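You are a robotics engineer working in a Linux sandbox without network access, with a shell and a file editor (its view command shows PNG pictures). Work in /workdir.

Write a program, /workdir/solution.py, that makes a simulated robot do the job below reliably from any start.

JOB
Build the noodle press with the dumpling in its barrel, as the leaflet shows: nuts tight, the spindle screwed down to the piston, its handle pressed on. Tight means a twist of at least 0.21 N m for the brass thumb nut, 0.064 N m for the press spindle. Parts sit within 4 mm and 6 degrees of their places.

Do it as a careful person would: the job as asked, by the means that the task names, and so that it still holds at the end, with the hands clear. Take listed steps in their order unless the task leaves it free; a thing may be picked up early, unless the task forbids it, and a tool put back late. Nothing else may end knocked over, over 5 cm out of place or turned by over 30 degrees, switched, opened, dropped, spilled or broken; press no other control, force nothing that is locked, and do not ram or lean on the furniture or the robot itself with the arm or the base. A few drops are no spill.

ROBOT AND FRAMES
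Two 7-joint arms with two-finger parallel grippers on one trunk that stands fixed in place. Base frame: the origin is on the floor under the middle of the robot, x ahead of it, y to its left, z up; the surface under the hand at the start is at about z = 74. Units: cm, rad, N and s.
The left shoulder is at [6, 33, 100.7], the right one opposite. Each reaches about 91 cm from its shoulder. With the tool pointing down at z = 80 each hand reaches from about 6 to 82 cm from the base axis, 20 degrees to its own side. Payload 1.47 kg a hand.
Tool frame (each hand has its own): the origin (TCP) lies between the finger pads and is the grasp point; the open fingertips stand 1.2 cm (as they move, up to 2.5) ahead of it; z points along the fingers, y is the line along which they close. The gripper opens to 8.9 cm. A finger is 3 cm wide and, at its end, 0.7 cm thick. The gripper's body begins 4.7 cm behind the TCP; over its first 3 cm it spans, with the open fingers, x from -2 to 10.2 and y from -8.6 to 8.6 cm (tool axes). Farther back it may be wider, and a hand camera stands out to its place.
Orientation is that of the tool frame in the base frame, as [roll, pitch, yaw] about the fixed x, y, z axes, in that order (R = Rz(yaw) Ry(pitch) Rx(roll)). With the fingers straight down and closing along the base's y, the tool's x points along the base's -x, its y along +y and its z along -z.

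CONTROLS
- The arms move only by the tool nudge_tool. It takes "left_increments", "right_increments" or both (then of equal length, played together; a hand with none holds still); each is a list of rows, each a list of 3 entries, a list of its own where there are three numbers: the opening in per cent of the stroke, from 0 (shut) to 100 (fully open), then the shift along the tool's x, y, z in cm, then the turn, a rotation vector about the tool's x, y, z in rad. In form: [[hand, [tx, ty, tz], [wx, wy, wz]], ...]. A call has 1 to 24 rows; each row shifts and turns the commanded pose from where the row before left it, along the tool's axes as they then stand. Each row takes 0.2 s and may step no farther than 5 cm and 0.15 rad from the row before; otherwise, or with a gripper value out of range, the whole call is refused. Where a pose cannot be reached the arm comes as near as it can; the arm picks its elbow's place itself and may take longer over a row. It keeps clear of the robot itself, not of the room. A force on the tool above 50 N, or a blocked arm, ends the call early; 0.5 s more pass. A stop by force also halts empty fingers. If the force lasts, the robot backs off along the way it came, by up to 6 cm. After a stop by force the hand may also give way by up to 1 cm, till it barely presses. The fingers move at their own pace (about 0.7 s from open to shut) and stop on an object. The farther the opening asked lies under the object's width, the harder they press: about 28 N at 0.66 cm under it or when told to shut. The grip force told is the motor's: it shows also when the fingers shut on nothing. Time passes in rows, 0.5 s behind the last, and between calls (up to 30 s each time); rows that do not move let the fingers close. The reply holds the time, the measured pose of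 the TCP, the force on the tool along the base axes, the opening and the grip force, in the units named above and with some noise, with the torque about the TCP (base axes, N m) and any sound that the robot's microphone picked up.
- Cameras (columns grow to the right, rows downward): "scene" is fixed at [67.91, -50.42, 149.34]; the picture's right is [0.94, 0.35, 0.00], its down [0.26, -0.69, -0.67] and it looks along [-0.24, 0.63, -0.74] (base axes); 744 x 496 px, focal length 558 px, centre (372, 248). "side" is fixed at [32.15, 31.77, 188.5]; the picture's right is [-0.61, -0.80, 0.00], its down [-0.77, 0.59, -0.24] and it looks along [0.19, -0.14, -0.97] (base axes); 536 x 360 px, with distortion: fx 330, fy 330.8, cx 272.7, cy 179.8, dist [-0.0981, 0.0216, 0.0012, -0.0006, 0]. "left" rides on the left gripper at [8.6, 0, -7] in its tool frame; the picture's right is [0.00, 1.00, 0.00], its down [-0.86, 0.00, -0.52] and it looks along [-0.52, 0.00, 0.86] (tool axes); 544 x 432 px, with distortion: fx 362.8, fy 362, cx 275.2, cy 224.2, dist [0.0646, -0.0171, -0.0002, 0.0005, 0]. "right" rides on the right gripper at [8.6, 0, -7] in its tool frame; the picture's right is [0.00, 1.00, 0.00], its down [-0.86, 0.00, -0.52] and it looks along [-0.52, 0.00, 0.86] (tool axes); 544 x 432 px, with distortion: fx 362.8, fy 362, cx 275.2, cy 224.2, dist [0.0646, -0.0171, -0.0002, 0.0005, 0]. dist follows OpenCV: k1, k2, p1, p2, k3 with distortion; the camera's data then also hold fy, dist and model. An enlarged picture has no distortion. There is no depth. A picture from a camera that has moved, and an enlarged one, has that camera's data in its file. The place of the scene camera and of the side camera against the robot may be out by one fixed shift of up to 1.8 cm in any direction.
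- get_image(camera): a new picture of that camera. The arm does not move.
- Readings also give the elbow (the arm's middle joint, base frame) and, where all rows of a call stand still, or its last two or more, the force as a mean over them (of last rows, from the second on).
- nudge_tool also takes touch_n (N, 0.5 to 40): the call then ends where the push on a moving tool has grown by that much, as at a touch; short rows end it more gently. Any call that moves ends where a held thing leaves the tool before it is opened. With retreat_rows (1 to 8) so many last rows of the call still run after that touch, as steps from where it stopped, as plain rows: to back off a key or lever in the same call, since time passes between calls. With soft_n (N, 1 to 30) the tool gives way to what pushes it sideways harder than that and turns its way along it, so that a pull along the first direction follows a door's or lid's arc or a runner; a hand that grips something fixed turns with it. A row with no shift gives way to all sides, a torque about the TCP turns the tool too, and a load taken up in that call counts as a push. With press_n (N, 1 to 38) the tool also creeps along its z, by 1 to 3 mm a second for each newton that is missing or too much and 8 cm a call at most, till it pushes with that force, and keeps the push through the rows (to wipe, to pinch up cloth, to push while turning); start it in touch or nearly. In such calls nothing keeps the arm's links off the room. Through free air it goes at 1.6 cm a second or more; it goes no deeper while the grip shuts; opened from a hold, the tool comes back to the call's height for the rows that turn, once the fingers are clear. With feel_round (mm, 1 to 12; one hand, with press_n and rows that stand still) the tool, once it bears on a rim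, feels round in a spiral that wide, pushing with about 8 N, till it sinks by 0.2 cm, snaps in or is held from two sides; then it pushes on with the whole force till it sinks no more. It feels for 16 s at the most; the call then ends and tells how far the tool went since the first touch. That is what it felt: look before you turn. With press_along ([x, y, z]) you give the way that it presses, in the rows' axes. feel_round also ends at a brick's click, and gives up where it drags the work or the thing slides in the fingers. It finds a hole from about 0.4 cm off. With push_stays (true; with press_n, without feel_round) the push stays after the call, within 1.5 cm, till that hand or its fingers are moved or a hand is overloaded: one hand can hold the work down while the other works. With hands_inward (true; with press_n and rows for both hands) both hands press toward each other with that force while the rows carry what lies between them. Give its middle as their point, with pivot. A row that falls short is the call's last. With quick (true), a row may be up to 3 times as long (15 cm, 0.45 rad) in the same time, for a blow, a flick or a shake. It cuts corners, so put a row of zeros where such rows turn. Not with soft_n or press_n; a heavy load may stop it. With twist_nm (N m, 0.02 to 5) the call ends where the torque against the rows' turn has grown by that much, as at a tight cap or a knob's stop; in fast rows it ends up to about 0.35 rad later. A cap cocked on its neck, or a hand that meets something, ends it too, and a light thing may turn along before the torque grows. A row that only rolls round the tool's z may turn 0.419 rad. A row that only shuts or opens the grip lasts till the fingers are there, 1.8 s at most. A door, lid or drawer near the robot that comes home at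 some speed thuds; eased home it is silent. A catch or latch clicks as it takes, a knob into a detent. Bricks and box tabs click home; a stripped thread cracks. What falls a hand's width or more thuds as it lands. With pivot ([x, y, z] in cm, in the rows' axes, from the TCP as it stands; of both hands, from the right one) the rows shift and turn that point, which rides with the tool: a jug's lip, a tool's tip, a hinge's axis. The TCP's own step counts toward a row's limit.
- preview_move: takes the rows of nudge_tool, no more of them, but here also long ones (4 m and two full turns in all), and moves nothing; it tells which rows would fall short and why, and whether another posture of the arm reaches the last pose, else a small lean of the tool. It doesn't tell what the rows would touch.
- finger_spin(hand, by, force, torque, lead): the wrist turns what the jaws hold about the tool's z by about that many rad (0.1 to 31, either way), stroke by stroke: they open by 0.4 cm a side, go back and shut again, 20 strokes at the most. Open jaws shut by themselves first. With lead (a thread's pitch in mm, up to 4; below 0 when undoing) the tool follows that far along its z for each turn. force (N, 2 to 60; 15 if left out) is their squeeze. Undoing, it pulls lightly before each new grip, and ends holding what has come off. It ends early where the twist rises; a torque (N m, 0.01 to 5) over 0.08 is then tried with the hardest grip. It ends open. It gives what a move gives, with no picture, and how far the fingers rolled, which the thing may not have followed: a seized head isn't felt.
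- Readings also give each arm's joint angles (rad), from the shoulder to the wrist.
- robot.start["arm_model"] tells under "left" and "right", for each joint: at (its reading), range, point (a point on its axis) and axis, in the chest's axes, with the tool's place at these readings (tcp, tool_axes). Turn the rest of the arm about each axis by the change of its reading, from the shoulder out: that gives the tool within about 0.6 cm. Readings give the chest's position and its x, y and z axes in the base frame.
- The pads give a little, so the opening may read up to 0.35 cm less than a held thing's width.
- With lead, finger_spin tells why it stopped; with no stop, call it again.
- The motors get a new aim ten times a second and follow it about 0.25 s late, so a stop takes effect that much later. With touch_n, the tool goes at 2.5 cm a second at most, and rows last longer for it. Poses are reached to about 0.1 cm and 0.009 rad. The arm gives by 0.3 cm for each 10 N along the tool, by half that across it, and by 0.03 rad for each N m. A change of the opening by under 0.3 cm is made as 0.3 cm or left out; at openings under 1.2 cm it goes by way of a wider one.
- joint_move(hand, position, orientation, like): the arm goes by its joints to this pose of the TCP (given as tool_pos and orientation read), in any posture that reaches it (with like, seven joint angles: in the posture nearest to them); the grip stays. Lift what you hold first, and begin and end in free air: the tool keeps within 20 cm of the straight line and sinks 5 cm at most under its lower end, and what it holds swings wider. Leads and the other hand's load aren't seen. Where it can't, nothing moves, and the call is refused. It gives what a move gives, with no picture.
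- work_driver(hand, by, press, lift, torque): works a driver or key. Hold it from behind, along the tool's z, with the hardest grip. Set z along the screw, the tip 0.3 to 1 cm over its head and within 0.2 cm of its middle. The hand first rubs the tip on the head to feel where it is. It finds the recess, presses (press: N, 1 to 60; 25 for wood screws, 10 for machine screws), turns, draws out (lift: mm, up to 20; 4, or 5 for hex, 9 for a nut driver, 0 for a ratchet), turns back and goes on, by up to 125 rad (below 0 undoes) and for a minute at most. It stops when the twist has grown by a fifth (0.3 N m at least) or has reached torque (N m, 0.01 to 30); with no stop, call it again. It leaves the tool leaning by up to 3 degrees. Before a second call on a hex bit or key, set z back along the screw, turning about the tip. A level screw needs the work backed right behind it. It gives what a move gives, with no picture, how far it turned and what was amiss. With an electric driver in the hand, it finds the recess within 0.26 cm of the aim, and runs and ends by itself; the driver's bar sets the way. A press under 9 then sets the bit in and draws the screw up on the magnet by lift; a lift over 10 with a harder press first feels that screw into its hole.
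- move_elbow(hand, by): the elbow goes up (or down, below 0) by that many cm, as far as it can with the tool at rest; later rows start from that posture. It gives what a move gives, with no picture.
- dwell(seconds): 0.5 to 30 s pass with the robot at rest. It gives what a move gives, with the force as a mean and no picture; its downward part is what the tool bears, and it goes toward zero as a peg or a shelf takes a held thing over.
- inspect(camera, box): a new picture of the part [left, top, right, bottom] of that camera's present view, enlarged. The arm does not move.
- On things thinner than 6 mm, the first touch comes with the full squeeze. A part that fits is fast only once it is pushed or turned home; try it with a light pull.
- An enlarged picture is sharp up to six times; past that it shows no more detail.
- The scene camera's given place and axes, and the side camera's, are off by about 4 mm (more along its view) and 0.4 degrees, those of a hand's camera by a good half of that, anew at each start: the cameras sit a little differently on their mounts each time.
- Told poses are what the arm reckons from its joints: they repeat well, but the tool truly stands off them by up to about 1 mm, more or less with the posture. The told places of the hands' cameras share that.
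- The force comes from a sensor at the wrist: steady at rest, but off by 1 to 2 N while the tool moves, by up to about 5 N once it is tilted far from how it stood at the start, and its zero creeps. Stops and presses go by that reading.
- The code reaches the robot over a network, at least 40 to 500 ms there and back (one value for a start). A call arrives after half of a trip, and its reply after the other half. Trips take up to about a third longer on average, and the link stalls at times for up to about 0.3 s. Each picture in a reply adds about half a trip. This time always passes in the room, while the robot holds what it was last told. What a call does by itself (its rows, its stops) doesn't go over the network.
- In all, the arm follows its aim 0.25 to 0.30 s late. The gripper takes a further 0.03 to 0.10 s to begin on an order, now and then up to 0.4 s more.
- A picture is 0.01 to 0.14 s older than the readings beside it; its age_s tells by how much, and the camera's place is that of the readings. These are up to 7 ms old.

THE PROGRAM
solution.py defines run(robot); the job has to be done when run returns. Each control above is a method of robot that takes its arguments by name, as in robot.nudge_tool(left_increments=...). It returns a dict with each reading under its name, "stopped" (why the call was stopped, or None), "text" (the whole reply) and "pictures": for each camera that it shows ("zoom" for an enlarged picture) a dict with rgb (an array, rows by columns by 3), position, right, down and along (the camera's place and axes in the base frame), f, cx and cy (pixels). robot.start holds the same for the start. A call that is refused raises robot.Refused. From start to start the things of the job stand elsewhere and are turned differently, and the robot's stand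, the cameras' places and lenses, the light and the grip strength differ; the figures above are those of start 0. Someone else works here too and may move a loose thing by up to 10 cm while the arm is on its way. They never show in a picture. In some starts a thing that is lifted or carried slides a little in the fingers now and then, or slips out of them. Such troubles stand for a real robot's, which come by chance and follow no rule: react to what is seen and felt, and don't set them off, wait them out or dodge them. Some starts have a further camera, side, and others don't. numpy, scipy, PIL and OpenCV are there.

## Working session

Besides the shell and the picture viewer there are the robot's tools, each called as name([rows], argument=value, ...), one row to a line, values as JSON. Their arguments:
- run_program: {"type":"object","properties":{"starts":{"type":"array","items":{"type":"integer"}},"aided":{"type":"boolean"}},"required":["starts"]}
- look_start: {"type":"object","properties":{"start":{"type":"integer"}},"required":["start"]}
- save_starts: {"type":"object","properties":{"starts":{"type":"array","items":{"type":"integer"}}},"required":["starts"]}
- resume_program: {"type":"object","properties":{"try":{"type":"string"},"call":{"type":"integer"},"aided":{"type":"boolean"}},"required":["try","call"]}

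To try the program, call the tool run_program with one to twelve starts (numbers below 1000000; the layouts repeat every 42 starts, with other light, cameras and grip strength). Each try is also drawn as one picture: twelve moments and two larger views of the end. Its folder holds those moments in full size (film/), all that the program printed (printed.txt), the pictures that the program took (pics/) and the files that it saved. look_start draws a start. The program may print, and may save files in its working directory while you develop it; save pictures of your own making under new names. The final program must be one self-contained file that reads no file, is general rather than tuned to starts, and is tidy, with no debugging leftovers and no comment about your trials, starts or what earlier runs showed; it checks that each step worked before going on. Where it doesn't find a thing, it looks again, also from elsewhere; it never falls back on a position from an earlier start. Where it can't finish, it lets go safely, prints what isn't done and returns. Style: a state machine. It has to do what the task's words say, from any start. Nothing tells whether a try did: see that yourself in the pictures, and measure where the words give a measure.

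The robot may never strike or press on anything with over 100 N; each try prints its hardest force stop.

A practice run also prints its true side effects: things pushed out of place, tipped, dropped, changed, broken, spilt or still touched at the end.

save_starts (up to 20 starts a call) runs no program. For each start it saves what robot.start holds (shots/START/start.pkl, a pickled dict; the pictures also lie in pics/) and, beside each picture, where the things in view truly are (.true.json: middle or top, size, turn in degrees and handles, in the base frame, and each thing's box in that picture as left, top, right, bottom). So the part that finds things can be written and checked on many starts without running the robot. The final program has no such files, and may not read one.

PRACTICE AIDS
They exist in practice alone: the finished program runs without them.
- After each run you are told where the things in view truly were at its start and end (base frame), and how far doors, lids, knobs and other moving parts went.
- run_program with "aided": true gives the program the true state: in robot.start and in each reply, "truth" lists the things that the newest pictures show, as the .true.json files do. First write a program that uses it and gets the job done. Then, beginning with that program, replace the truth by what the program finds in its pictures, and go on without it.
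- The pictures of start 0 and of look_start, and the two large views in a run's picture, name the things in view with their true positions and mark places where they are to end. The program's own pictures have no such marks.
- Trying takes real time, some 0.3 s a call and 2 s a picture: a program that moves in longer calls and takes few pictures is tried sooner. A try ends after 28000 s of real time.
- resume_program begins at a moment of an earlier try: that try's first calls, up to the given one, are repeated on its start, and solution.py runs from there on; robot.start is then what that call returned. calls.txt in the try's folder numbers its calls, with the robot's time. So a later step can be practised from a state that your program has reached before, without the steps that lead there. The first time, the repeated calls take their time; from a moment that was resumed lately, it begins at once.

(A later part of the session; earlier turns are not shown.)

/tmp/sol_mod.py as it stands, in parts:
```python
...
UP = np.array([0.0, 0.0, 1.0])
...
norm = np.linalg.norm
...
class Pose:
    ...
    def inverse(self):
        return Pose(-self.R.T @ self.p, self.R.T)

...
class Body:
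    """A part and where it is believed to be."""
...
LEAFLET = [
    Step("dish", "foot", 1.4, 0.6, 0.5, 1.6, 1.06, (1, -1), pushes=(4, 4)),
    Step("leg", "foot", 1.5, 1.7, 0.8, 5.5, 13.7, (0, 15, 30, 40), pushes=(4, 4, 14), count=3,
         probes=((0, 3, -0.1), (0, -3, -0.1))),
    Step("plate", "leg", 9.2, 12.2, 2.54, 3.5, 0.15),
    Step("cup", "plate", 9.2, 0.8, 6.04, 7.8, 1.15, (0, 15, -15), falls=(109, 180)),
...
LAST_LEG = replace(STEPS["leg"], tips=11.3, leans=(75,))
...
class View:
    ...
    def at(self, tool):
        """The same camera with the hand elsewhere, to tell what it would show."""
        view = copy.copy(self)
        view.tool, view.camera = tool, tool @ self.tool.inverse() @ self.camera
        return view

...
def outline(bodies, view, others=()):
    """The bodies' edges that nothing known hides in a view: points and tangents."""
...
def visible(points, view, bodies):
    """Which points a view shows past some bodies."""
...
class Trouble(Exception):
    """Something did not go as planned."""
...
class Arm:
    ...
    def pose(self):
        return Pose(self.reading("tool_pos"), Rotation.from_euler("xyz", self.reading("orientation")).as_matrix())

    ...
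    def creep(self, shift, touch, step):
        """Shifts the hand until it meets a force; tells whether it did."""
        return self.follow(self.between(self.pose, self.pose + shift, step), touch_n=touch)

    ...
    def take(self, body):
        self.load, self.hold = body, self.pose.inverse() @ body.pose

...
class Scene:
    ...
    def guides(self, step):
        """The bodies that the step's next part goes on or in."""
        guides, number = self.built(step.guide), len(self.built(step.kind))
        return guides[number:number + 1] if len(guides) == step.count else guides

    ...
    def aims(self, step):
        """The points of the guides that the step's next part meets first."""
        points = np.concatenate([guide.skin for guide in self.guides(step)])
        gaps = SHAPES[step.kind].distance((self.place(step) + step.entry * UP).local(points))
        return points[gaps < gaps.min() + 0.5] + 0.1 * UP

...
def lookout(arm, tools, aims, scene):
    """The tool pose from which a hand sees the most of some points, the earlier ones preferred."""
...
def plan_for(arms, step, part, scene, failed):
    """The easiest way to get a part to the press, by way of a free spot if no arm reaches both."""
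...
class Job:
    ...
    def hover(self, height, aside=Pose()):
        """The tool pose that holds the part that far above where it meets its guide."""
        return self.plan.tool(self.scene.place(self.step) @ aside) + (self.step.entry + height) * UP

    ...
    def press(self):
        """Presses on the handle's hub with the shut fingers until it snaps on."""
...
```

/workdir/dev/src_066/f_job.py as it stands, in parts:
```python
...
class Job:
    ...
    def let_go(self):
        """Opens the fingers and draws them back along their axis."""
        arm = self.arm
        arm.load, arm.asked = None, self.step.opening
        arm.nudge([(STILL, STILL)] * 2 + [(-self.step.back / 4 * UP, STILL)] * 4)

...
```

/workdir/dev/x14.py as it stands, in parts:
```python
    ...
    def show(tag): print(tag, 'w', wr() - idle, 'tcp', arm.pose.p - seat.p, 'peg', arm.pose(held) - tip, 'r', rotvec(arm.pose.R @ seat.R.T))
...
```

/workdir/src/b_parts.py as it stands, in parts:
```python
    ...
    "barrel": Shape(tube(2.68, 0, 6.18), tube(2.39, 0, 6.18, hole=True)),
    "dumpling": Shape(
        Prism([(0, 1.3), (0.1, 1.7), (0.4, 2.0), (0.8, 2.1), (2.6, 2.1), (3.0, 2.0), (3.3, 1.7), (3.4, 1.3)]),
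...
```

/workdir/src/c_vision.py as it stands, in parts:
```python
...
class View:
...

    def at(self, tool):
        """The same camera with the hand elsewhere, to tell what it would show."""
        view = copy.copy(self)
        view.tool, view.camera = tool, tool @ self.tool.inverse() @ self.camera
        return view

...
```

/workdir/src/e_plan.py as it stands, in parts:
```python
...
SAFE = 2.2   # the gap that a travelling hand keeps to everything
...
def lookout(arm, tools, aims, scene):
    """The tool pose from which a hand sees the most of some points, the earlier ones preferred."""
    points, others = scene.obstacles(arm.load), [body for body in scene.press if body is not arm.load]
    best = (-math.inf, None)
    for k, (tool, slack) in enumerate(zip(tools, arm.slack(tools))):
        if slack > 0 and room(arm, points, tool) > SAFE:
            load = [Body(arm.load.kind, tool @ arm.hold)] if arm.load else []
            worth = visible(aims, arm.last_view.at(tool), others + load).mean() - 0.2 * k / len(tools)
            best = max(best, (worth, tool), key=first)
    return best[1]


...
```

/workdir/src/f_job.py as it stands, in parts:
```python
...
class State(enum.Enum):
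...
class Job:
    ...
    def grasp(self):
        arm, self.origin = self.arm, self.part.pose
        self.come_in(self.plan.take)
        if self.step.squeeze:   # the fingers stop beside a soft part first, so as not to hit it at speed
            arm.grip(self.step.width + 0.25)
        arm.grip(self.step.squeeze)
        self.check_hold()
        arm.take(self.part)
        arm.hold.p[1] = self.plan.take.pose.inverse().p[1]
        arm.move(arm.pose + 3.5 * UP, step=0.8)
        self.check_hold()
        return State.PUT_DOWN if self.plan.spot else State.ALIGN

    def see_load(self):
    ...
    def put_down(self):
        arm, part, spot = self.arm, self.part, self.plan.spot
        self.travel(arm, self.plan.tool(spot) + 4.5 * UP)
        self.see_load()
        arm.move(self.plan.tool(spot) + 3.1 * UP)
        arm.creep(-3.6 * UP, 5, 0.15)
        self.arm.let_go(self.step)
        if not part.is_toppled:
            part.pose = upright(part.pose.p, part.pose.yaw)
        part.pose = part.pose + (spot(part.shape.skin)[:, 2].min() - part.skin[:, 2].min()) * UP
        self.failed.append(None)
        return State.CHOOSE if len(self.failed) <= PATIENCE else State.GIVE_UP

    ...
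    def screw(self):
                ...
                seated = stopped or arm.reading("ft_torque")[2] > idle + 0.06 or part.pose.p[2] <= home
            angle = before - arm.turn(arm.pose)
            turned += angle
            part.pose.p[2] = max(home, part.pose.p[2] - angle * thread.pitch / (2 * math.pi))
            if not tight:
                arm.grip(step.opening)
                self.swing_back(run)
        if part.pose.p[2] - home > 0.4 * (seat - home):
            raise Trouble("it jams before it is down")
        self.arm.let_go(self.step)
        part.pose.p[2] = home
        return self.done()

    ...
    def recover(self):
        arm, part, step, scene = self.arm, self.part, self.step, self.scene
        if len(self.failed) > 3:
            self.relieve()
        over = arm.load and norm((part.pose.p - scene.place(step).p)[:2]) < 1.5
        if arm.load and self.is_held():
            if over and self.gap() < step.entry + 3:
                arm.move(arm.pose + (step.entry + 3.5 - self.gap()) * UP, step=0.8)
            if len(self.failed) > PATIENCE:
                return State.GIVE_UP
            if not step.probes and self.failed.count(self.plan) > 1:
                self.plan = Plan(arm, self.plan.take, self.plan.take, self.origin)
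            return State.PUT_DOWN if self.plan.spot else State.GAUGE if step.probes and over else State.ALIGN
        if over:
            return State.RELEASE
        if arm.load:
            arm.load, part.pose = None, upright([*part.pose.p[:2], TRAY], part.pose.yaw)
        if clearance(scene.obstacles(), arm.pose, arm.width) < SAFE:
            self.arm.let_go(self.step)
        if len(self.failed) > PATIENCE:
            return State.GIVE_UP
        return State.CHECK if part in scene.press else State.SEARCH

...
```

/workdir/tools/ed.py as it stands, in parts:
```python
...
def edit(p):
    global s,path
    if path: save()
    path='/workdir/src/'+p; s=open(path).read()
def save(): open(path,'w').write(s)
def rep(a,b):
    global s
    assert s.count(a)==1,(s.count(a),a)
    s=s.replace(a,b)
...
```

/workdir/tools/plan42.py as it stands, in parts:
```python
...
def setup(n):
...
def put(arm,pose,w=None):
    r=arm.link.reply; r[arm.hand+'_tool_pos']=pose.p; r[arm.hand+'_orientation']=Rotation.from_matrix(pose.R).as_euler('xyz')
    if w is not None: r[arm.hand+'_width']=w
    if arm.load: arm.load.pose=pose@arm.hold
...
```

```bash
cd /workdir; cat > /tmp/q7.py <<'E'
from hold42 import *
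for n in map(int,sys.argv[1:]):
    link,arms,sc=setup(n); print('==',n)
    for a in arms: put(a,a.parking)
    for step in LEAFLET:
      for k in range(step.count):
        part=min([b for b in sc.loose if b.kind==step.kind],key=lambda b:norm(b.pose.p-sc.press[0].pose.p))
        while 1:
            pl=plan_for(arms,step,part,sc,[]); a=pl.arm
            put(a,part.pose@pl.take.pose,step.width); a.take(part)
            if not pl.spot: break
            put(a,pl.tool(pl.spot)); a.load=None
        place=sc.place(step); hover=pl.tool(place)+(step.entry+3.5+step.sag)*UP
        shifts = sorted(itertools.product((0, -3), (0, 3, -3, 6, -6), (0, 3)), key=norm)
        tools=[hover+(hover.R@[x,y,0]*[1,1,0]+z*UP) for x,y,z in shifts]
        out=f"{step.kind:9s}{a.hand:6s}{pl.take.lean:3d}"
        for w in (step.opening,step.width):
            a.last_view.width=w
            tool=lookout(a,tools,sc.aims(step),sc)
            if tool is None: out+=' none'; continue
            j=[i for i,t in enumerate(tools) if t is tool][0]
            v=a.last_view.at(tool); v.width=step.width; O=sc.press+[Body(step.kind,tool@a.hold)]
            out+=f" | {str(shifts[j]):12s} aims {visible(sc.aims(step),v,O).mean():.2f} press {len(outline([b for b in sc.press if b.kind!='dish'],v,O)[0]):4d} guide {len(outline(sc.guides(step),v,O)[0]):4d}"
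        print(out)
        put(a,pl.tool(place)); a.load=None; put(a,a.parking)
        if step.thread: part.pose=part.pose+(step.thread.home-step.seat)*UP
        if step.kind=='dumpling': part.pose=part.pose+-4.6*UP
        sc.loose.remove(part); sc.press.append(part)
E
PYTHONPATH=tools:$PYTHONPATH timeout 550 python3 /tmp/q7.py 0 10 25
```

```text
== 0
dish     left    1 | (0, 3, 3)    aims 0.83 press  414 guide  414 | (0, 3, 3)    aims 0.83 press  414 guide  414
leg      left   15 | (0, -3, 0)   aims 0.88 press  331 guide  331 | (0, -3, 0)   aims 0.88 press  331 guide  331
leg      left   30 | (-3, 0, 0)   aims 0.88 press  323 guide  211 | (-3, 0, 0)   aims 0.88 press  323 guide  211
leg      right  15 | (0, 0, 0)    aims 0.88 press  473 guide  264 | (0, 0, 0)    aims 0.88 press  473 guide  264
plate    left    0 | (0, -3, 0)   aims 0.33 press  270 guide  144 | (0, -6, 0)   aims 0.52 press  412 guide  272
cup      left    0 | (-3, 6, 3)   aims 1.00 press  290 guide  162 | (-3, 6, 3)   aims 1.00 press  290 guide  162
barrel   left   15 | (-3, 3, 3)   aims 0.81 press  556 guide  248 | (-3, 3, 3)   aims 0.81 press  556 guide  248
dumpling left    0 | (0, 0, 3)    aims 0.62 press  653 guide  148 | (0, 0, 3)    aims 0.62 press  653 guide  148
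piston   left    0 | (-3, 0, 3)   aims 1.00 press  619 guide  147 | (-3, 0, 3)   aims 1.00 press  619 guide  147
sleeve   left   15 | (0, 0, 0)    aims 0.75 press  509 guide   77 | (0, 0, 0)    aims 0.75 press  509 guide   77
sleeve   left    0 | (0, 0, 0)    aims 0.75 press  698 guide   73 | (0, 0, 0)    aims 0.75 press  698 guide   73
sleeve   left   15 | (0, 0, 0)    aims 0.75 press  916 guide   74 | (0, 0, 0)    aims 0.75 press  916 guide   74
yoke     left    0 | (0, 0, 3)    aims 0.50 press  728 guide   48 | (0, -6, 3)   aims 0.75 press  561 guide   82
nut      left    0 | (0, 0, 0)    aims 0.75 press  670 guide   36 | (0, 0, 0)    aims 0.75 press  670 guide   36
nut      left    0 | (0, 0, 0)    aims 0.75 press  530 guide   19 | (0, 0, 0)    aims 0.75 press  530 guide   19
nut      left    0 | (0, 0, 0)    aims 0.75 press  693 guide   26 | (0, 0, 0)    aims 0.75 press  693 guide   26
spindle  right  40 | (-3, 0, 0)   aims 0.88 press  456 guide  105 | (-3, 0, 0)   aims 0.88 press  456 guide  105
handle   left    0 | (0, 3, 0)    aims 0.75 press  637 guide   95 | (0, 3, 0)    aims 0.75 press  637 guide   95
== 10
dish     left    1 | (0, 3, 3)    aims 0.83 press  412 guide  412 | (0, 3, 3)    aims 0.83 press  412 guide  412
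leg      left    0 | (-3, 3, 0)   aims 0.88 press  410 guide  410 | (-3, 3, 0)   aims 0.88 press  410 guide  410
leg      left    0 | (-3, 3, 0)   aims 0.88 press  166 guide  166 | (-3, 3, 0)   aims 0.88 press  166 guide  166
leg      right   0 | (0, 0, 0)    aims 0.75 press  210 guide  185 | (0, 0, 0)    aims 0.75 press  210 guide  185
plate    left    0 | (0, 3, 0)    aims 0.33 press  271 guide  147 | (0, 6, 0)    aims 0.52 press  401 guide  269
cup      left    0 | (-3, 6, 3)   aims 1.00 press  295 guide  162 | (-3, 6, 3)   aims 1.00 press  295 guide  162
barrel   left    0 | (-3, 6, 0)   aims 0.87 press  433 guide  225 | (-3, 6, 0)   aims 0.87 press  433 guide  225
dumpling left    0 | (-3, 0, 0)   aims 0.65 press  555 guide  167 | (-3, 0, 0)   aims 0.65 press  555 guide  167
piston   left    0 | (-3, 0, 3)   aims 1.00 press  618 guide  147 | (-3, 0, 3)   aims 1.00 press  618 guide  147
sleeve   left    0 | (0, 0, 0)    aims 0.75 press  790 guide   83 | (0, 0, 0)    aims 0.75 press  790 guide   83
sleeve   left    0 | (0, 0, 0)    aims 0.75 press  696 guide   73 | (0, 0, 0)    aims 0.75 press  696 guide   73
sleeve   left    0 | (0, 0, 0)    aims 0.75 press  789 guide   78 | (0, 0, 0)    aims 0.75 press  789 guide   78
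yoke     left    0 | (0, 0, 3)    aims 0.50 press  725 guide   48 | (0, -6, 3)   aims 0.75 press  556 guide   83
nut      left  -10 | (0, 0, 0)    aims 0.75 press  772 guide   43 | (0, 0, 0)    aims 0.75 press  772 guide   43
nut      left    0 | (0, 0, 0)    aims 0.75 press  527 guide   19 | (0, 0, 0)    aims 0.75 press  527 guide   19
nut      left    0 | (0, 0, 0)    aims 0.75 press  688 guide   26 | (0, 0, 0)    aims 0.75 press  688 guide   26
spindle  left   15 | (0, 3, 3)    aims 0.81 press  797 guide  167 | (0, 3, 3)    aims 0.81 press  797 guide  167
handle   left    0 | (0, 3, 0)    aims 0.75 press  633 guide   94 | (0, 3, 0)    aims 0.75 press  633 guide   94
== 25
dish     left    1 | (-3, 0, 3)   aims 0.84 press  416 guide  416 | (0, 3, 3)    aims 0.82 press  416 guide  416
leg      right  40 | (0, 3, 0)    aims 0.00 press  174 guide  174 | (-3, 0, 0)   aims 0.88 press  212 guide  212
leg      right  30 | (-3, 0, 0)   aims 0.88 press  427 guide  314 | (-3, 0, 0)   aims 0.88 press  427 guide  314
leg      right  15 | (0, 0, 0)    aims 0.88 press  473 guide  265 | (0, 0, 0)    aims 0.88 press  473 guide  265
plate    left    0 | (0, -3, 0)   aims 0.33 press  283 guide  148 | (0, -6, 0)   aims 0.52 press  417 guide  272
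cup      left    0 | (-3, 6, 3)   aims 1.00 press  294 guide  162 | (-3, 6, 3)   aims 1.00 press  294 guide  162
barrel   left    0 | (-3, 6, 0)   aims 0.87 press  430 guide  223 | (-3, 6, 0)   aims 0.87 press  430 guide  223
dumpling right  30 | (-3, 6, 3)   aims 0.62 press  577 guide  160 | (-3, 6, 0)   aims 0.63 press  541 guide  154
piston   right  25 | (-3, 6, 0)   aims 1.00 press  619 guide  147 | (-3, 6, 0)   aims 1.00 press  619 guide  147
sleeve   left   15 | (-3, 0, 0)   aims 0.75 press  663 guide   76 | (-3, 0, 0)   aims 0.75 press  663 guide   76
sleeve   right  30 | (0, 3, 0)    aims 0.25 press  448 guide   49 | (0, 0, 3)    aims 0.69 press  558 guide   77
sleeve   right  15 | (0, 0, 0)    aims 0.75 press  903 guide   75 | (0, 0, 0)    aims 0.75 press  903 guide   75
yoke     left    0 | (0, -3, 3)   aims 0.75 press  580 guide   73 | (0, -3, 3)   aims 0.75 press  580 guide   73
nut      left   10 | (0, 0, 0)    aims 0.75 press  530 guide   28 | (0, 0, 0)    aims 0.75 press  530 guide   28
nut      left    0 | (0, 0, 0)    aims 0.75 press  237 guide   19 | (0, 0, 0)    aims 0.75 press  237 guide   19
nut      right -10 | (0, 0, 0)    aims 0.75 press  832 guide   41 | (0, 0, 0)    aims 0.75 press  832 guide   41
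spindle  right  30 | (-3, 0, 0)   aims 0.94 press  518 guide  123 | (-3, 0, 0)   aims 0.94 press  518 guide  123
handle   left   10 | (-3, 3, 0)   aims 0.75 press  564 guide   90 | (-3, 3, 0)   aims 0.75 press  564 guide   90
```

```bash
cd /workdir; cat > /tmp/e1.py <<'E'
import ed
from ed import edit,rep,save
edit('c_vision.py')
rep('''    def at(self, tool):
        """The same camera with the hand elsewhere, to tell what it would show."""
        view = copy.copy(self)
        view.tool, view.camera = tool, tool @ self.tool.inverse() @ self.camera
''','''    def at(self, tool, width):
        """The same camera with the hand elsewhere and that far open, to tell what it would show."""
        view = copy.copy(self)
        view.tool, view.width, view.camera = tool, width, tool @ self.tool.inverse() @ self.camera
''')
edit('e_plan.py')
rep("worth = visible(aims, arm.last_view.at(tool), others + load).mean() - 0.2 * k / len(tools)","worth = visible(aims, arm.last_view.at(tool, arm.width), others + load).mean() - 0.2 * k / len(tools)")
edit('f_job.py')
rep("        return State.PUT_DOWN if self.plan.spot else State.ALIGN\n","        return State.PUT_DOWN if self.plan.spot else State.GAUGE if self.step is LAST_LEG else State.ALIGN\n")
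rep('''        arm.creep(-3.6 * UP, 5, 0.15)
        self.arm.let_go(self.step)''','''        arm.creep(-3.6 * UP, 5, 0.15)
        arm.let_go(self.step)''')
rep('''            raise Trouble("it jams before it is down")
        self.arm.let_go(self.step)''','''            raise Trouble("it jams before it is down")
        arm.let_go(step)''')
rep('''arm.width) < SAFE:
            self.arm.let_go(self.step)''','''arm.width) < SAFE:
            arm.let_go(step)''')
rep('''5, 0.2)
            self.arm.let_go(self.step)''','''5, 0.2)
            arm.let_go(self.step)''')
save()
E
PYTHONPATH=tools:$PYTHONPATH python3 /tmp/e1.py; grep -n "\.at(" src/*.py; awk 'length>120{print FILENAME": "FNR}' src/*.py; python3 tools/build.py stop=CHOOSE:13 max=4
```

```text
src/e_plan.py:122:            worth = visible(aims, arm.last_view.at(tool, arm.width), others + load).mean() - 0.2 * k / len(tools)
2030 lines
```

run_program(starts=[25,34,3,38,7,1], aided=true)

```text
start 25: the program ran to its end; ended at 310 s after 140 calls; force stops 0; side effects: none; picture: runs/073_start25/film.png
truly, at the start (base frame, cm): cast iron press foot middle [66.2, 10.0, 75.6], turned -90.0 degrees; catch dish middle [56.3, 32.2, 75.2], turned -88.0 degrees; three-cornered plate middle [56.9, 52.7, 74.8], turned -88.0 degrees; three-armed yoke middle [72.4, 53.3, 75.4], turned -88.0 degrees; press leg middle [77.2, -8.5, 84.4], turned -90.0 degrees; brass sleeve middle [67.7, -8.5, 79.1], turned -90.0 degrees; press leg middle [77.2, -16.0, 84.4], turned -90.0 degrees; brass sleeve middle [67.7, -16.0, 79.1], turned -90.0 degrees; press leg middle [77.2, -23.5, 84.4], turned -90.0 degrees; brass sleeve middle [67.7, -23.5, 79.1], turned -90.0 degrees; holed die cup middle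 [67.3, 31.6, 75.6], turned -88.0 degrees; press barrel middle [67.7, -33.0, 77.5], turned -90.0 degrees; rice dumpling middle [53.7, -33.0, 76.1], turned -90.0 degrees; press piston middle [59.2, -23.5, 77.0], turned -90.0 degrees; brass thumb nut middle [52.2, -8.5, 75.1], turned -90.0 degrees; brass thumb nut middle [52.2, -16.0, 75.1], turned -90.0 degrees
truly, at the end (base frame, cm): cast iron press foot middle [66.2, 10.0, 75.6], turned -90.0 degrees; catch dish middle [66.2, 10.0, 76.2], turned -87.0 degrees; three-cornered plate middle [65.2, 11.6, 83.6], turned 30.0 degrees; three-armed yoke middle [72.4, 53.3, 75.4], turned -88.0 degrees; press leg middle [73.4, 10.0, 85.4], turned -1.0 degrees; brass sleeve middle [67.7, -8.5, 79.1], turned -90.0 degrees; press leg middle [62.6, 16.3, 85.4], turned -61.0 degrees; brass sleeve middle [67.7, -16.0, 79.1], turned -90.0 degrees; press leg middle [62.6, 3.8, 85.4], turned -30.0 degrees; brass sleeve middle [67.7, -23.5, 79.1], turned -90.0 degrees; holed die cup middle [67.3, 31.6, 75.6], turned -88.0 degrees; press barrel middle [67.7, -33.0, 77.5], turned -90.0 degrees; rice dumpling middle [53.7, -33.0, 76.1], turned -90.0 degrees; press piston middle [59.2, -23.5, 77.0], turned -90.0 degrees; brass thumb nut middle [52.2, -8.5, 75.1], turned -90.0 degrees; brass thumb nut middle [52.2, -16.0, 75.1], turned -90.0 degrees
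  long seat plate (call 135)
The noodle press is built.
clock 310.3 calls 140 left to do 13

start 34: the program ran to its end; ended at 429 s after 146 calls; force stops 0; side effects: press leg2 is still touched; picture: runs/073_start34/film.png
truly, at the start (base frame, cm): cast iron press foot middle [66.2, 10.0, 75.6], turned -90.0 degrees; catch dish middle [54.7, 32.1, 75.2], turned -89.0 degrees; three-cornered plate middle [55.6, 52.7, 74.8], turned -89.0 degrees; three-armed yoke middle [71.1, 53.0, 75.4], turned -89.0 degrees; press leg middle [77.2, -8.5, 84.4], turned -90.0 degrees; brass sleeve middle [67.7, -8.5, 79.1], turned -90.0 degrees; press leg middle [77.2, -16.0, 84.4], turned -90.0 degrees; brass sleeve middle [67.7, -16.0, 79.1], turned -90.0 degrees; press leg middle [77.2, -23.5, 84.4], turned -90.0 degrees; brass sleeve middle [67.7, -23.5, 79.1], turned -90.0 degrees; holed die cup middle [65.8, 31.4, 75.6], turned -89.0 degrees; press barrel middle [67.7, -33.0, 77.5], turned -90.0 degrees; rice dumpling middle [53.7, -33.0, 76.1], turned -90.0 degrees; press piston middle [59.2, -23.5, 77.0], turned -90.0 degrees; brass thumb nut middle [52.2, -8.5, 75.1], turned -90.0 degrees; brass thumb nut middle [52.2, -16.0, 75.1], turned -90.0 degrees
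truly, at the end (base frame, cm): cast iron press foot middle [66.2, 10.0, 75.6], turned -90.0 degrees; catch dish middle [66.1, 10.0, 76.2], turned -90.0 degrees; three-cornered plate middle [55.6, 52.7, 74.8], turned -89.0 degrees; three-armed yoke middle [71.1, 53.0, 75.4], turned -89.0 degrees; press leg middle [73.4, 10.0, 85.4], turned -1.0 degrees; brass sleeve middle [67.7, -8.5, 79.1], turned -90.0 degrees; press leg middle [62.6, 16.3, 85.4], turned -60.0 degrees; brass sleeve middle [67.7, -16.0, 79.1], turned -90.0 degrees; press leg middle [60.1, 5.3, 85.4], turned -28.0 degrees; brass sleeve middle [67.7, -23.5, 79.1], turned -90.0 degrees; holed die cup middle [65.8, 31.4, 75.6], turned -89.0 degrees; press barrel middle [67.7, -33.0, 77.5], turned -90.0 degrees; rice dumpling middle [53.7, -33.0, 76.1], turned -90.0 degrees; press piston middle [59.2, -23.5, 77.0], turned -90.0 degrees; brass thumb nut middle [52.2, -8.5, 75.1], turned -90.0 degrees; brass thumb nut middle [52.2, -16.0, 75.1], turned -90.0 degrees
  (call 100, GAUGE)
leg: its lower end meets nothing
  (call 119, SEAT)
leg: it does not go in
  (call 123, GAUGE)
leg: its lower end meets nothing
  (call 142, SEAT)
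leg: it does not go in
  (call 146, GAUGE)
clock 428.4 calls 146 left to do 15

start 3: the program ran to its end; ended at 354 s after 127 calls; force stops 0; side effects: press leg2 is still touched; picture: runs/073_start3/film.png
truly, at the start (base frame, cm): cast iron press foot middle [61.2, 25.0, 75.6], turned -90.0 degrees; catch dish middle [49.8, 46.4, 75.2], turned -92.0 degrees; three-cornered plate middle [51.7, 66.8, 74.8], turned -92.0 degrees; three-armed yoke middle [67.2, 66.3, 75.4], turned -92.0 degrees; press leg middle [72.3, 6.3, 84.4], turned -91.0 degrees; brass sleeve middle [62.8, 6.4, 79.1], turned -91.0 degrees; press leg middle [72.2, -1.2, 84.4], turned -91.0 degrees; brass sleeve middle [62.7, -1.1, 79.1], turned -91.0 degrees; press leg middle [72.1, -8.7, 84.4], turned -91.0 degrees; brass sleeve middle [62.6, -8.6, 79.1], turned -91.0 degrees; holed die cup middle [60.8, 45.0, 75.6], turned -92.0 degrees; press barrel middle [62.5, -18.1, 77.5], turned -91.0 degrees; rice dumpling middle [48.5, -18.0, 76.1], turned -91.0 degrees; press piston middle [54.1, -8.5, 77.0], turned -91.0 degrees; brass thumb nut middle [47.3, 6.5, 75.1], turned -91.0 degrees; brass thumb nut middle [47.2, -1.0, 75.1], turned -91.0 degrees
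truly, at the end (base frame, cm): cast iron press foot middle [61.2, 25.0, 75.6], turned -90.0 degrees; catch dish middle [61.3, 25.3, 76.2], turned -77.0 degrees; three-cornered plate middle [51.7, 66.8, 74.8], turned -92.0 degrees; three-armed yoke middle [67.2, 66.3, 75.4], turned -92.0 degrees; press leg middle [68.4, 25.0, 85.4], turned -91.0 degrees; brass sleeve middle [62.8, 6.4, 79.1], turned -91.0 degrees; press leg middle [57.6, 31.2, 85.4], turned 29.0 degrees; brass sleeve middle [62.7, -1.1, 79.1], turned -91.0 degrees; press leg middle [55.0, 20.4, 85.3], turned -28.0 degrees; brass sleeve middle [62.6, -8.6, 79.1], turned -91.0 degrees; holed die cup middle [60.8, 45.0, 75.6], turned -92.0 degrees; press barrel middle [62.5, -18.1, 77.5], turned -91.0 degrees; rice dumpling middle [48.5, -18.0, 76.1], turned -91.0 degrees; press piston middle [54.1, -8.5, 77.0], turned -91.0 degrees; brass thumb nut middle [47.3, 6.5, 75.1], turned -91.0 degrees; brass thumb nut middle [47.2, -1.0, 75.1], turned -91.0 degrees
  (call 98, GAUGE)
leg: its lower end meets nothing
  (call 116, SEAT)
leg: it does not go in
  (call 120, GAUGE)
leg: its lower end meets nothing
  (call 124, ALIGN)
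leg: the right hand fell short: None
  (call 127, GAUGE)
clock 354.0 calls 127 left to do 15

start 38: the program ran to its end; ended at 388 s after 170 calls; force stops 0; side effects: none; picture: runs/073_start38/film.png
truly, at the start (base frame, cm): cast iron press foot middle [61.2, 25.0, 75.6], turned -90.0 degrees; catch dish middle [49.2, 46.6, 75.2], turned -90.0 degrees; three-cornered plate middle [50.4, 67.1, 74.8], turned -90.0 degrees; three-armed yoke middle [65.9, 67.2, 75.4], turned -90.0 degrees; press leg middle [71.3, 6.5, 84.4], turned -88.0 degrees; brass sleeve middle [61.8, 6.2, 79.1], turned -88.0 degrees; press leg middle [71.5, -1.0, 84.4], turned -88.0 degrees; brass sleeve middle [62.0, -1.2, 79.1], turned -88.0 degrees; press leg middle [71.7, -8.5, 84.4], turned -88.0 degrees; brass sleeve middle [62.3, -8.7, 79.1], turned -88.0 degrees; holed die cup middle [60.2, 45.7, 75.6], turned -90.0 degrees; press barrel middle [62.5, -18.2, 77.5], turned -88.0 degrees; rice dumpling middle [48.5, -18.7, 76.1], turned -88.0 degrees; press piston middle [53.8, -9.0, 77.0], turned -88.0 degrees; brass thumb nut middle [46.3, 5.8, 75.1], turned -88.0 degrees; brass thumb nut middle [46.5, -1.7, 75.1], turned -88.0 degrees
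truly, at the end (base frame, cm): cast iron press foot middle [61.2, 25.0, 75.6], turned -90.0 degrees; catch dish middle [61.3, 24.8, 76.2], turned -68.0 degrees; three-cornered plate middle [63.0, 25.1, 83.6], turned -90.0 degrees; three-armed yoke middle [65.9, 67.2, 75.4], turned -90.0 degrees; press leg middle [68.4, 25.0, 85.4], turned -90.0 degrees; brass sleeve middle [61.8, 6.3, 79.1], turned -88.0 degrees; press leg middle [57.6, 31.3, 85.4], turned -151.0 degrees; brass sleeve middle [62.0, -1.2, 79.1], turned -88.0 degrees; press leg middle [57.6, 18.8, 85.4], turned -31.0 degrees; brass sleeve middle [62.3, -8.7, 79.1], turned -88.0 degrees; holed die cup middle [60.2, 45.7, 75.6], turned -90.0 degrees; press barrel middle [62.5, -18.2, 77.5], turned -88.0 degrees; rice dumpling middle [48.5, -18.7, 76.1], turned -88.0 degrees; press piston middle [53.8, -9.0, 77.0], turned -88.0 degrees; brass thumb nut middle [46.3, 5.8, 75.1], turned -88.0 degrees; brass thumb nut middle [46.5, -1.7, 75.1], turned -88.0 degrees
  (call 50, CHECK)
dish: it is not in its place
  long seat plate (call 165)
The noodle press is built.
clock 388.1 calls 170 left to do 13

start 7: the program ran to its end; ended at 411 s after 166 calls; force stops 0; side effects: press leg2 is still touched; picture: runs/073_start7/film.png
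truly, at the start (base frame, cm): cast iron press foot middle [51.2, 20.0, 75.6], turned -90.0 degrees; catch dish middle [40.7, 40.0, 75.2], turned -90.0 degrees; three-cornered plate middle [42.0, 60.5, 74.8], turned -90.0 degrees; three-armed yoke middle [57.5, 60.5, 75.4], turned -90.0 degrees; press leg middle [62.2, 1.5, 84.4], turned -90.0 degrees; brass sleeve middle [52.7, 1.5, 79.1], turned -90.0 degrees; press leg middle [62.2, -6.0, 84.4], turned -90.0 degrees; brass sleeve middle [52.7, -6.0, 79.1], turned -90.0 degrees; press leg middle [62.2, -13.5, 84.4], turned -90.0 degrees; brass sleeve middle [52.7, -13.5, 79.1], turned -90.0 degrees; holed die cup middle [51.7, 39.0, 75.6], turned -90.0 degrees; press barrel middle [52.7, -23.0, 77.5], turned -90.0 degrees; rice dumpling middle [38.7, -23.0, 76.1], turned -90.0 degrees; press piston middle [44.2, -13.5, 77.0], turned -90.0 degrees; brass thumb nut middle [37.2, 1.5, 75.1], turned -90.0 degrees; brass thumb nut middle [37.2, -6.0, 75.1], turned -90.0 degrees
truly, at the end (base frame, cm): cast iron press foot middle [51.2, 20.0, 75.6], turned -90.0 degrees; catch dish middle [51.2, 20.0, 76.2], turned -73.0 degrees; three-cornered plate middle [42.0, 60.5, 74.8], turned -90.0 degrees; three-armed yoke middle [57.5, 60.5, 75.4], turned -90.0 degrees; press leg middle [58.4, 20.0, 85.4], turned 0.0 degrees; brass sleeve middle [52.7, 1.5, 79.1], turned -90.0 degrees; press leg middle [47.6, 26.3, 85.4], turned -60.0 degrees; brass sleeve middle [52.7, -6.0, 79.1], turned -90.0 degrees; press leg middle [50.5, 12.4, 85.4], turned -36.0 degrees; brass sleeve middle [52.7, -13.5, 79.1], turned -90.0 degrees; holed die cup middle [51.7, 39.0, 75.6], turned -90.0 degrees; press barrel middle [52.7,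 -23.0, 77.5], turned -90.0 degrees; rice dumpling middle [38.7, -23.0, 76.1], turned -90.0 degrees; press piston middle [44.2, -13.5, 77.0], turned -90.0 degrees; brass thumb nut middle [37.2, 1.5, 75.1], turned -90.0 degrees; brass thumb nut middle [37.2, -6.0, 75.1], turned -90.0 degrees
  (call 99, GAUGE)
leg: its lower end meets nothing
  (call 128, SEAT)
leg: it does not go in
  (call 132, GAUGE)
leg: its lower end meets nothing
  (call 162, SEAT)
leg: it does not go in
  (call 166, GAUGE)
clock 411.4 calls 166 left to do 15

start 1: the program ran to its end; ended at 490 s after 170 calls; force stops 0; side effects: press leg2 is still touched; picture: runs/073_start1/film.png
truly, at the start (base frame, cm): cast iron press foot middle [56.2, 10.0, 75.6], turned -90.0 degrees; catch dish middle [45.7, 30.0, 75.2], turned -90.0 degrees; three-cornered plate middle [47.0, 50.5, 74.8], turned -90.0 degrees; three-armed yoke middle [62.5, 50.5, 75.4], turned -90.0 degrees; press leg middle [67.2, -8.5, 84.4], turned -90.0 degrees; brass sleeve middle [57.7, -8.5, 79.1], turned -90.0 degrees; press leg middle [67.2, -16.0, 84.4], turned -90.0 degrees; brass sleeve middle [57.7, -16.0, 79.1], turned -90.0 degrees; press leg middle [67.2, -23.5, 84.4], turned -90.0 degrees; brass sleeve middle [57.7, -23.5, 79.1], turned -90.0 degrees; holed die cup middle [56.7, 29.0, 75.6], turned -90.0 degrees; press barrel middle [57.7, -33.0, 77.5], turned -90.0 degrees; rice dumpling middle [43.7, -33.0, 76.1], turned -90.0 degrees; press piston middle [49.2, -23.5, 77.0], turned -90.0 degrees; brass thumb nut middle [42.2, -8.5, 75.1], turned -90.0 degrees; brass thumb nut middle [42.2, -16.0, 75.1], turned -90.0 degrees
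truly, at the end (base frame, cm): cast iron press foot middle [56.2, 10.0, 75.6], turned -90.0 degrees; catch dish middle [56.2, 10.0, 76.2], turned -91.0 degrees; three-cornered plate middle [47.0, 50.5, 74.8], turned -90.0 degrees; three-armed yoke middle [62.5, 50.5, 75.4], turned -90.0 degrees; press leg middle [63.4, 10.0, 85.4], turned -1.0 degrees; brass sleeve middle [57.7, -8.5, 79.1], turned -90.0 degrees; press leg middle [52.6, 16.3, 85.4], turned 29.0 degrees; brass sleeve middle [57.7, -16.0, 79.1], turned -90.0 degrees; press leg middle [50.0, 5.3, 85.4], turned -40.0 degrees; brass sleeve middle [57.7, -23.5, 79.1], turned -90.0 degrees; holed die cup middle [56.7, 29.0, 75.6], turned -90.0 degrees; press barrel middle [57.7, -33.0, 77.5], turned -90.0 degrees; rice dumpling middle [43.7, -33.0, 76.1], turned -90.0 degrees; press piston middle [49.2, -23.5, 77.0], turned -90.0 degrees; brass thumb nut middle [42.2, -8.5, 75.1], turned -90.0 degrees; brass thumb nut middle [42.2, -16.0, 75.1], turned -90.0 degrees
  (call 102, GAUGE)
leg: its lower end meets nothing
  (call 132, SEAT)
leg: it does not go in
  (call 136, GAUGE)
leg: its lower end meets nothing
  (call 166, SEAT)
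leg: it does not go in
  (call 170, GAUGE)
clock 490.3 calls 170 left to do 15
```

```bash
cd /workdir; for s in 34 1 25 38; do echo == $s; grep -n "GAUGE leg" -B4 -A9 runs/073_start$s/log.txt | cut -c1-230 | sed -e 's/  */ /g' | head -16; done
```

```text
== 34
187-GRASP leg call 94 t 247 
188- #95 [253.7] R nudge 24 {'touch_n': 7} p[ 76.5 -24.02 87.88] f[0.1 0. 0.2] t[ 0.04 -0.01 -0.01] w5.48 g0.2 q[ 0.59 1.67 -2.47] 
189- #96 [255.3] R nudge 1 p[ 76.48 -24.04 87.87] f[ 0.3 -0.1 0.2] t[ 0.03 -0.03 -0.02] w0.75 g27.7 q[ 0.59 1.68 -2.47] 
190- #97 [257.4] R nudge 5 p[ 76.44 -24.01 91.35] f[-0.4 0.2 -1.4] t[ 0.03 -0.02 -0.07] w0.75 g28.1 q[ 0.6 1.7 -2.4] 
191:GAUGE leg call 97 t 257 
192- #98 [261.3] R nudge 13 p[60.26 4.51 93.94] f[ 0.1 -0.8 -1.8] t[ 0.09 -0.01 -0.04] w0.75 g27.5 q[ 0.65 1.41 -2.06] 
193- #99 [267.2] R nudge 24 {'touch_n': 5} p[60.28 4.49 91.25] f[ 0.2 -0.6 -1.4] t[ 0.02 -0.02 -0.01] w0.75 g28.0 q[ 0.64 1.41 -2.1 ] 
194- #100 [273.0] R nudge 24 {'touch_n': 5} p[60.31 4.49 88.72] f[-0.5 -1.1 3. ] t[ 0.02 0.04 -0.04] w0.75 g28.0 q[ 0.63 1.4 -2.13] 
195-TROUBLE its lower end meets nothing
196-RECOVER leg call 100 t 273 
197-ALIGN leg call 100 t 273 
198- #101 [275.9] R nudge 8 p[ 61.11 -10.63 95.9 ] f[ 0. -0.8 -1.6] t[ 0.06 -0.03 -0.04] w0.75 g27.9 q[ 0.62 1.45 -2.1 ] 
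199- #102 [275.9] R get_i p[ 61.11 -10.63 95.9 ] f[ 0. -0.8 -1.6] t[ 0.06 -0.03 -0.04] w0.75 g27.9 q[ 0.62 1.45 -2.1 ] 
200- TRUE press leg [60.9, -9.7, 92.5] -30.0 0 [82.6, 102.5]
--
220- #119 [334.4] R nudge 22 {'press_n': 2.5} p[62.24 3.06 90.46] f[ 0.4 -1. 1.1] t[-0.05 -0.07 -0.01] w0.75 g27.7 q[ 0.87 1.83 -2.42] 
== 1
190-GRASP leg call 96 t 234 
191- #97 [239.9] R nudge 24 {'touch_n': 7} p[ 66.74 -24.4 87.84] f[ 1.4 -1.4 -0.7] t[ 0.18 -0.01 0.27] w5.51 g0.0 q[ 1.07 1.95 -2.3 ] 
192- #98 [241.3] R nudge 1 p[ 66.72 -24.35 87.82] f[ 2.3 -0.9 -0.8] t[ 0.2 -0.08 0.27] w0.75 g28.2 q[ 1.08 1.96 -2.31] 
193- #99 [243.2] R nudge 5 p[ 66.72 -24.32 91.32] f[ 1.6 -1.4 -2.5] t[0.19 0.02 0.28] w0.75 g27.9 q[ 1.12 1.97 -2.24] 
194:GAUGE leg call 99 t 243 
195- #100 [247.1] R nudge 14 p[50.59 4.51 94.07] f[-0.5 0.4 -1.3] t[-0.05 -0.04 -0.02] w0.75 g27.3 q[ 1.06 1.62 -1.97] 
196- #101 [252.8] R nudge 24 {'touch_n': 5} p[50.6 4.51 91.37] f[-0.7 0.6 -1. ] t[-0.09 -0.07 -0.04] w0.75 g27.6 q[ 1.03 1.62 -2. ] 
197- #102 [258.5] R nudge 24 {'touch_n': 5} p[50.6 4.51 88.71] f[-0.8 0.3 0.6] t[-0.08 -0.03 -0.04] w0.75 g28.1 q[ 1.01 1.62 -2.03] 
198-TROUBLE its lower end meets nothing
199-RECOVER leg call 102 t 258 
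200-ALIGN leg call 102 t 258 
201- #103 [261.1] R nudge 8 p[ 54.36 -10.13 96.04] f[-0.6 0.6 -1.4] t[-0.04 -0.04 -0.02] w0.75 g28.1 q[ 1.03 1.51 -1.98] 
202- #104 [261.1] R get_i p[ 54.36 -10.13 96.04] f[-0.6 0.6 -1.4] t[-0.04 -0.04 -0.02] w0.75 g28.1 q[ 1.03 1.51 -1.98] 
203- TRUE press leg [53.9, -9.3, 92.7] -30.0 0 [82.7, 102.6]
--
234- #132 [359.2] R nudge 22 {'press_n': 2.5} p[52.61 2.94 90.47] f[ 0.9 -0.2 0.1] t[0.1 0.01 0.11] w0.75 g28.4 q[ 1.23 2.07 -2.23] 
== 25
190-GRASP leg call 97 t 205 
191- #98 [210.2] R nudge 24 {'touch_n': 7} p[ 76.57 -24.31 87.9 ] f[ 0.5 -1.8 -1.6] t[ 0.21 -0.11 0.23] w5.52 g0.1 q[ 0.36 1.67 -2.45] 
192- #99 [211.4] R nudge 1 p[ 76.57 -24.29 87.91] f[ 0.3 -1.6 -1.7] t[ 0.23 -0.13 0.22] w0.76 g28.3 q[ 0.36 1.67 -2.45] 
193- #100 [213.0] R nudge 5 p[ 76.57 -24.34 91.41] f[ 0.6 -1.9 -3.1] t[ 0.2 -0.1 0.24] w0.76 g27.9 q[ 0.36 1.69 -2.38] 
194:GAUGE leg call 100 t 213 
195- #101 [216.4] R nudge 13 p[60.47 4.34 94.08] f[ 1.1 -1.8 -2.8] t[0.21 0.11 0.07] w0.76 g27.6 q[ 0.47 1.4 -2.1 ] 
196- #102 [221.8] R nudge 24 {'touch_n': 5} p[60.46 4.33 91.33] f[ 1.2 -1.7 -2.4] t[0.16 0.09 0.09] w0.76 g27.6 q[ 0.46 1.4 -2.14] 
197- #103 [227.4] R nudge 24 {'touch_n': 5} p[60.47 4.34 88.97] f[ 0.8 -1.8 -0.9] t[0.16 0.13 0.06] w0.76 g28.6 q[ 0.46 1.39 -2.17] stopped in row 24 (right hand): the force on the tool changed by as much as was asked; the com
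198- #104 [228.5] R nudge 2 p[60.42 4.34 94.13] f[ 0.8 -1.6 -3. ] t[0.21 0.1 0.04] w0.76 g27.4 q[ 0.48 1.4 -2.1 ] 
199-ALIGN leg call 104 t 228 
200- #105 [230.4] R nudge 6 p[ 61.06 -10.91 96.32] f[ 1.1 -1.5 -2.6] t[0.16 0.09 0.06] w0.76 g27.5 q[ 0.43 1.44 -2.14] 
201- #106 [230.4] R get_i p[ 61.06 -10.91 96.32] f[ 1.1 -1.5 -2.6] t[0.16 0.09 0.06] w0.76 g27.5 q[ 0.43 1.44 -2.14] 
202- TRUE press leg [60.7, -9.9, 92.7] -29.0 0 [82.7, 102.7]
203- track foot+ d[-0.03 0.12 -0. ] r[0. 0. 0.07] -> [66.24 10.02 74. ] yaw 0.1 like 0.67
== 38
286-GRASP leg call 127 t 278 
287- #128 [284.1] R nudge 24 {'touch_n': 7} p[71.07 -9.24 87.93] f[ 3.7 1.4 -2.3] t[ 0.2 -0.01 0.36] w5.48 g0.2 q[-0.57 1.84 -2.37] 
288- #129 [285.4] R nudge 1 p[71.09 -9.28 87.94] f[ 4.2 1.2 -2.4] t[ 0.19 -0.07 0.36] w0.76 g28.1 q[-0.57 1.85 -2.37] 
289- #130 [287.1] R nudge 5 p[71.09 -9.33 91.49] f[ 3.9 1.7 -3.9] t[0.19 0. 0.36] w0.76 g28.1 q[-0.59 1.85 -2.31] 
290:GAUGE leg call 130 t 287 
291- #131 [290.6] R nudge 13 p[55.57 19.63 94.05] f[ 1.5 0.3 -3. ] t[0.13 0.16 0.23] w0.76 g27.5 q[-0.42 1.17 -2.06] 
292- #132 [291.5] R nudge 1 p[55.4 19.49 94.05] f[ 1.5 0.5 -2.8] t[0.11 0.15 0.24] w0.76 g27.6 q[-0.42 1.18 -2.07] 
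293- #133 [297.1] R nudge 24 {'touch_n': 5} p[55.4 19.57 91.23] f[ 1.6 0.3 -3. ] t[0.13 0.16 0.25] w0.76 g27.5 q[-0.4 1.18 -2.11] 
294- #134 [302.9] R nudge 24 {'touch_n': 5} p[55.41 19.56 88.82] f[ 1.4 0.3 -1. ] t[0.14 0.17 0.23] w0.76 g28.0 q[-0.38 1.16 -2.14] stopped in row 24 (right hand): the force on the tool changed by as much as was asked; the com
295- #135 [304.0] R nudge 2 p[55.35 19.53 94. ] f[ 1.4 0.4 -3.2] t[0.15 0.16 0.23] w0.76 g28.2 q[-0.38 1.18 -2.07] 
296-ALIGN leg call 135 t 304 
297- #136 [306.1] R nudge 6 p[57.53 4.21 96.14] f[ 1.5 0.4 -3.2] t[0.16 0.18 0.24] w0.76 g28.5 q[-0.46 1.39 -2.2 ] 
298- #137 [306.1] R get_i p[57.53 4.21 96.14] f[ 1.5 0.4 -3.2] t[0.16 0.18 0.24] w0.76 g28.5 q[-0.46 1.39 -2.2 ] 
299- TRUE press leg [57.1, 5.2, 92.7] -30.0 0 [82.7, 102.6]
```

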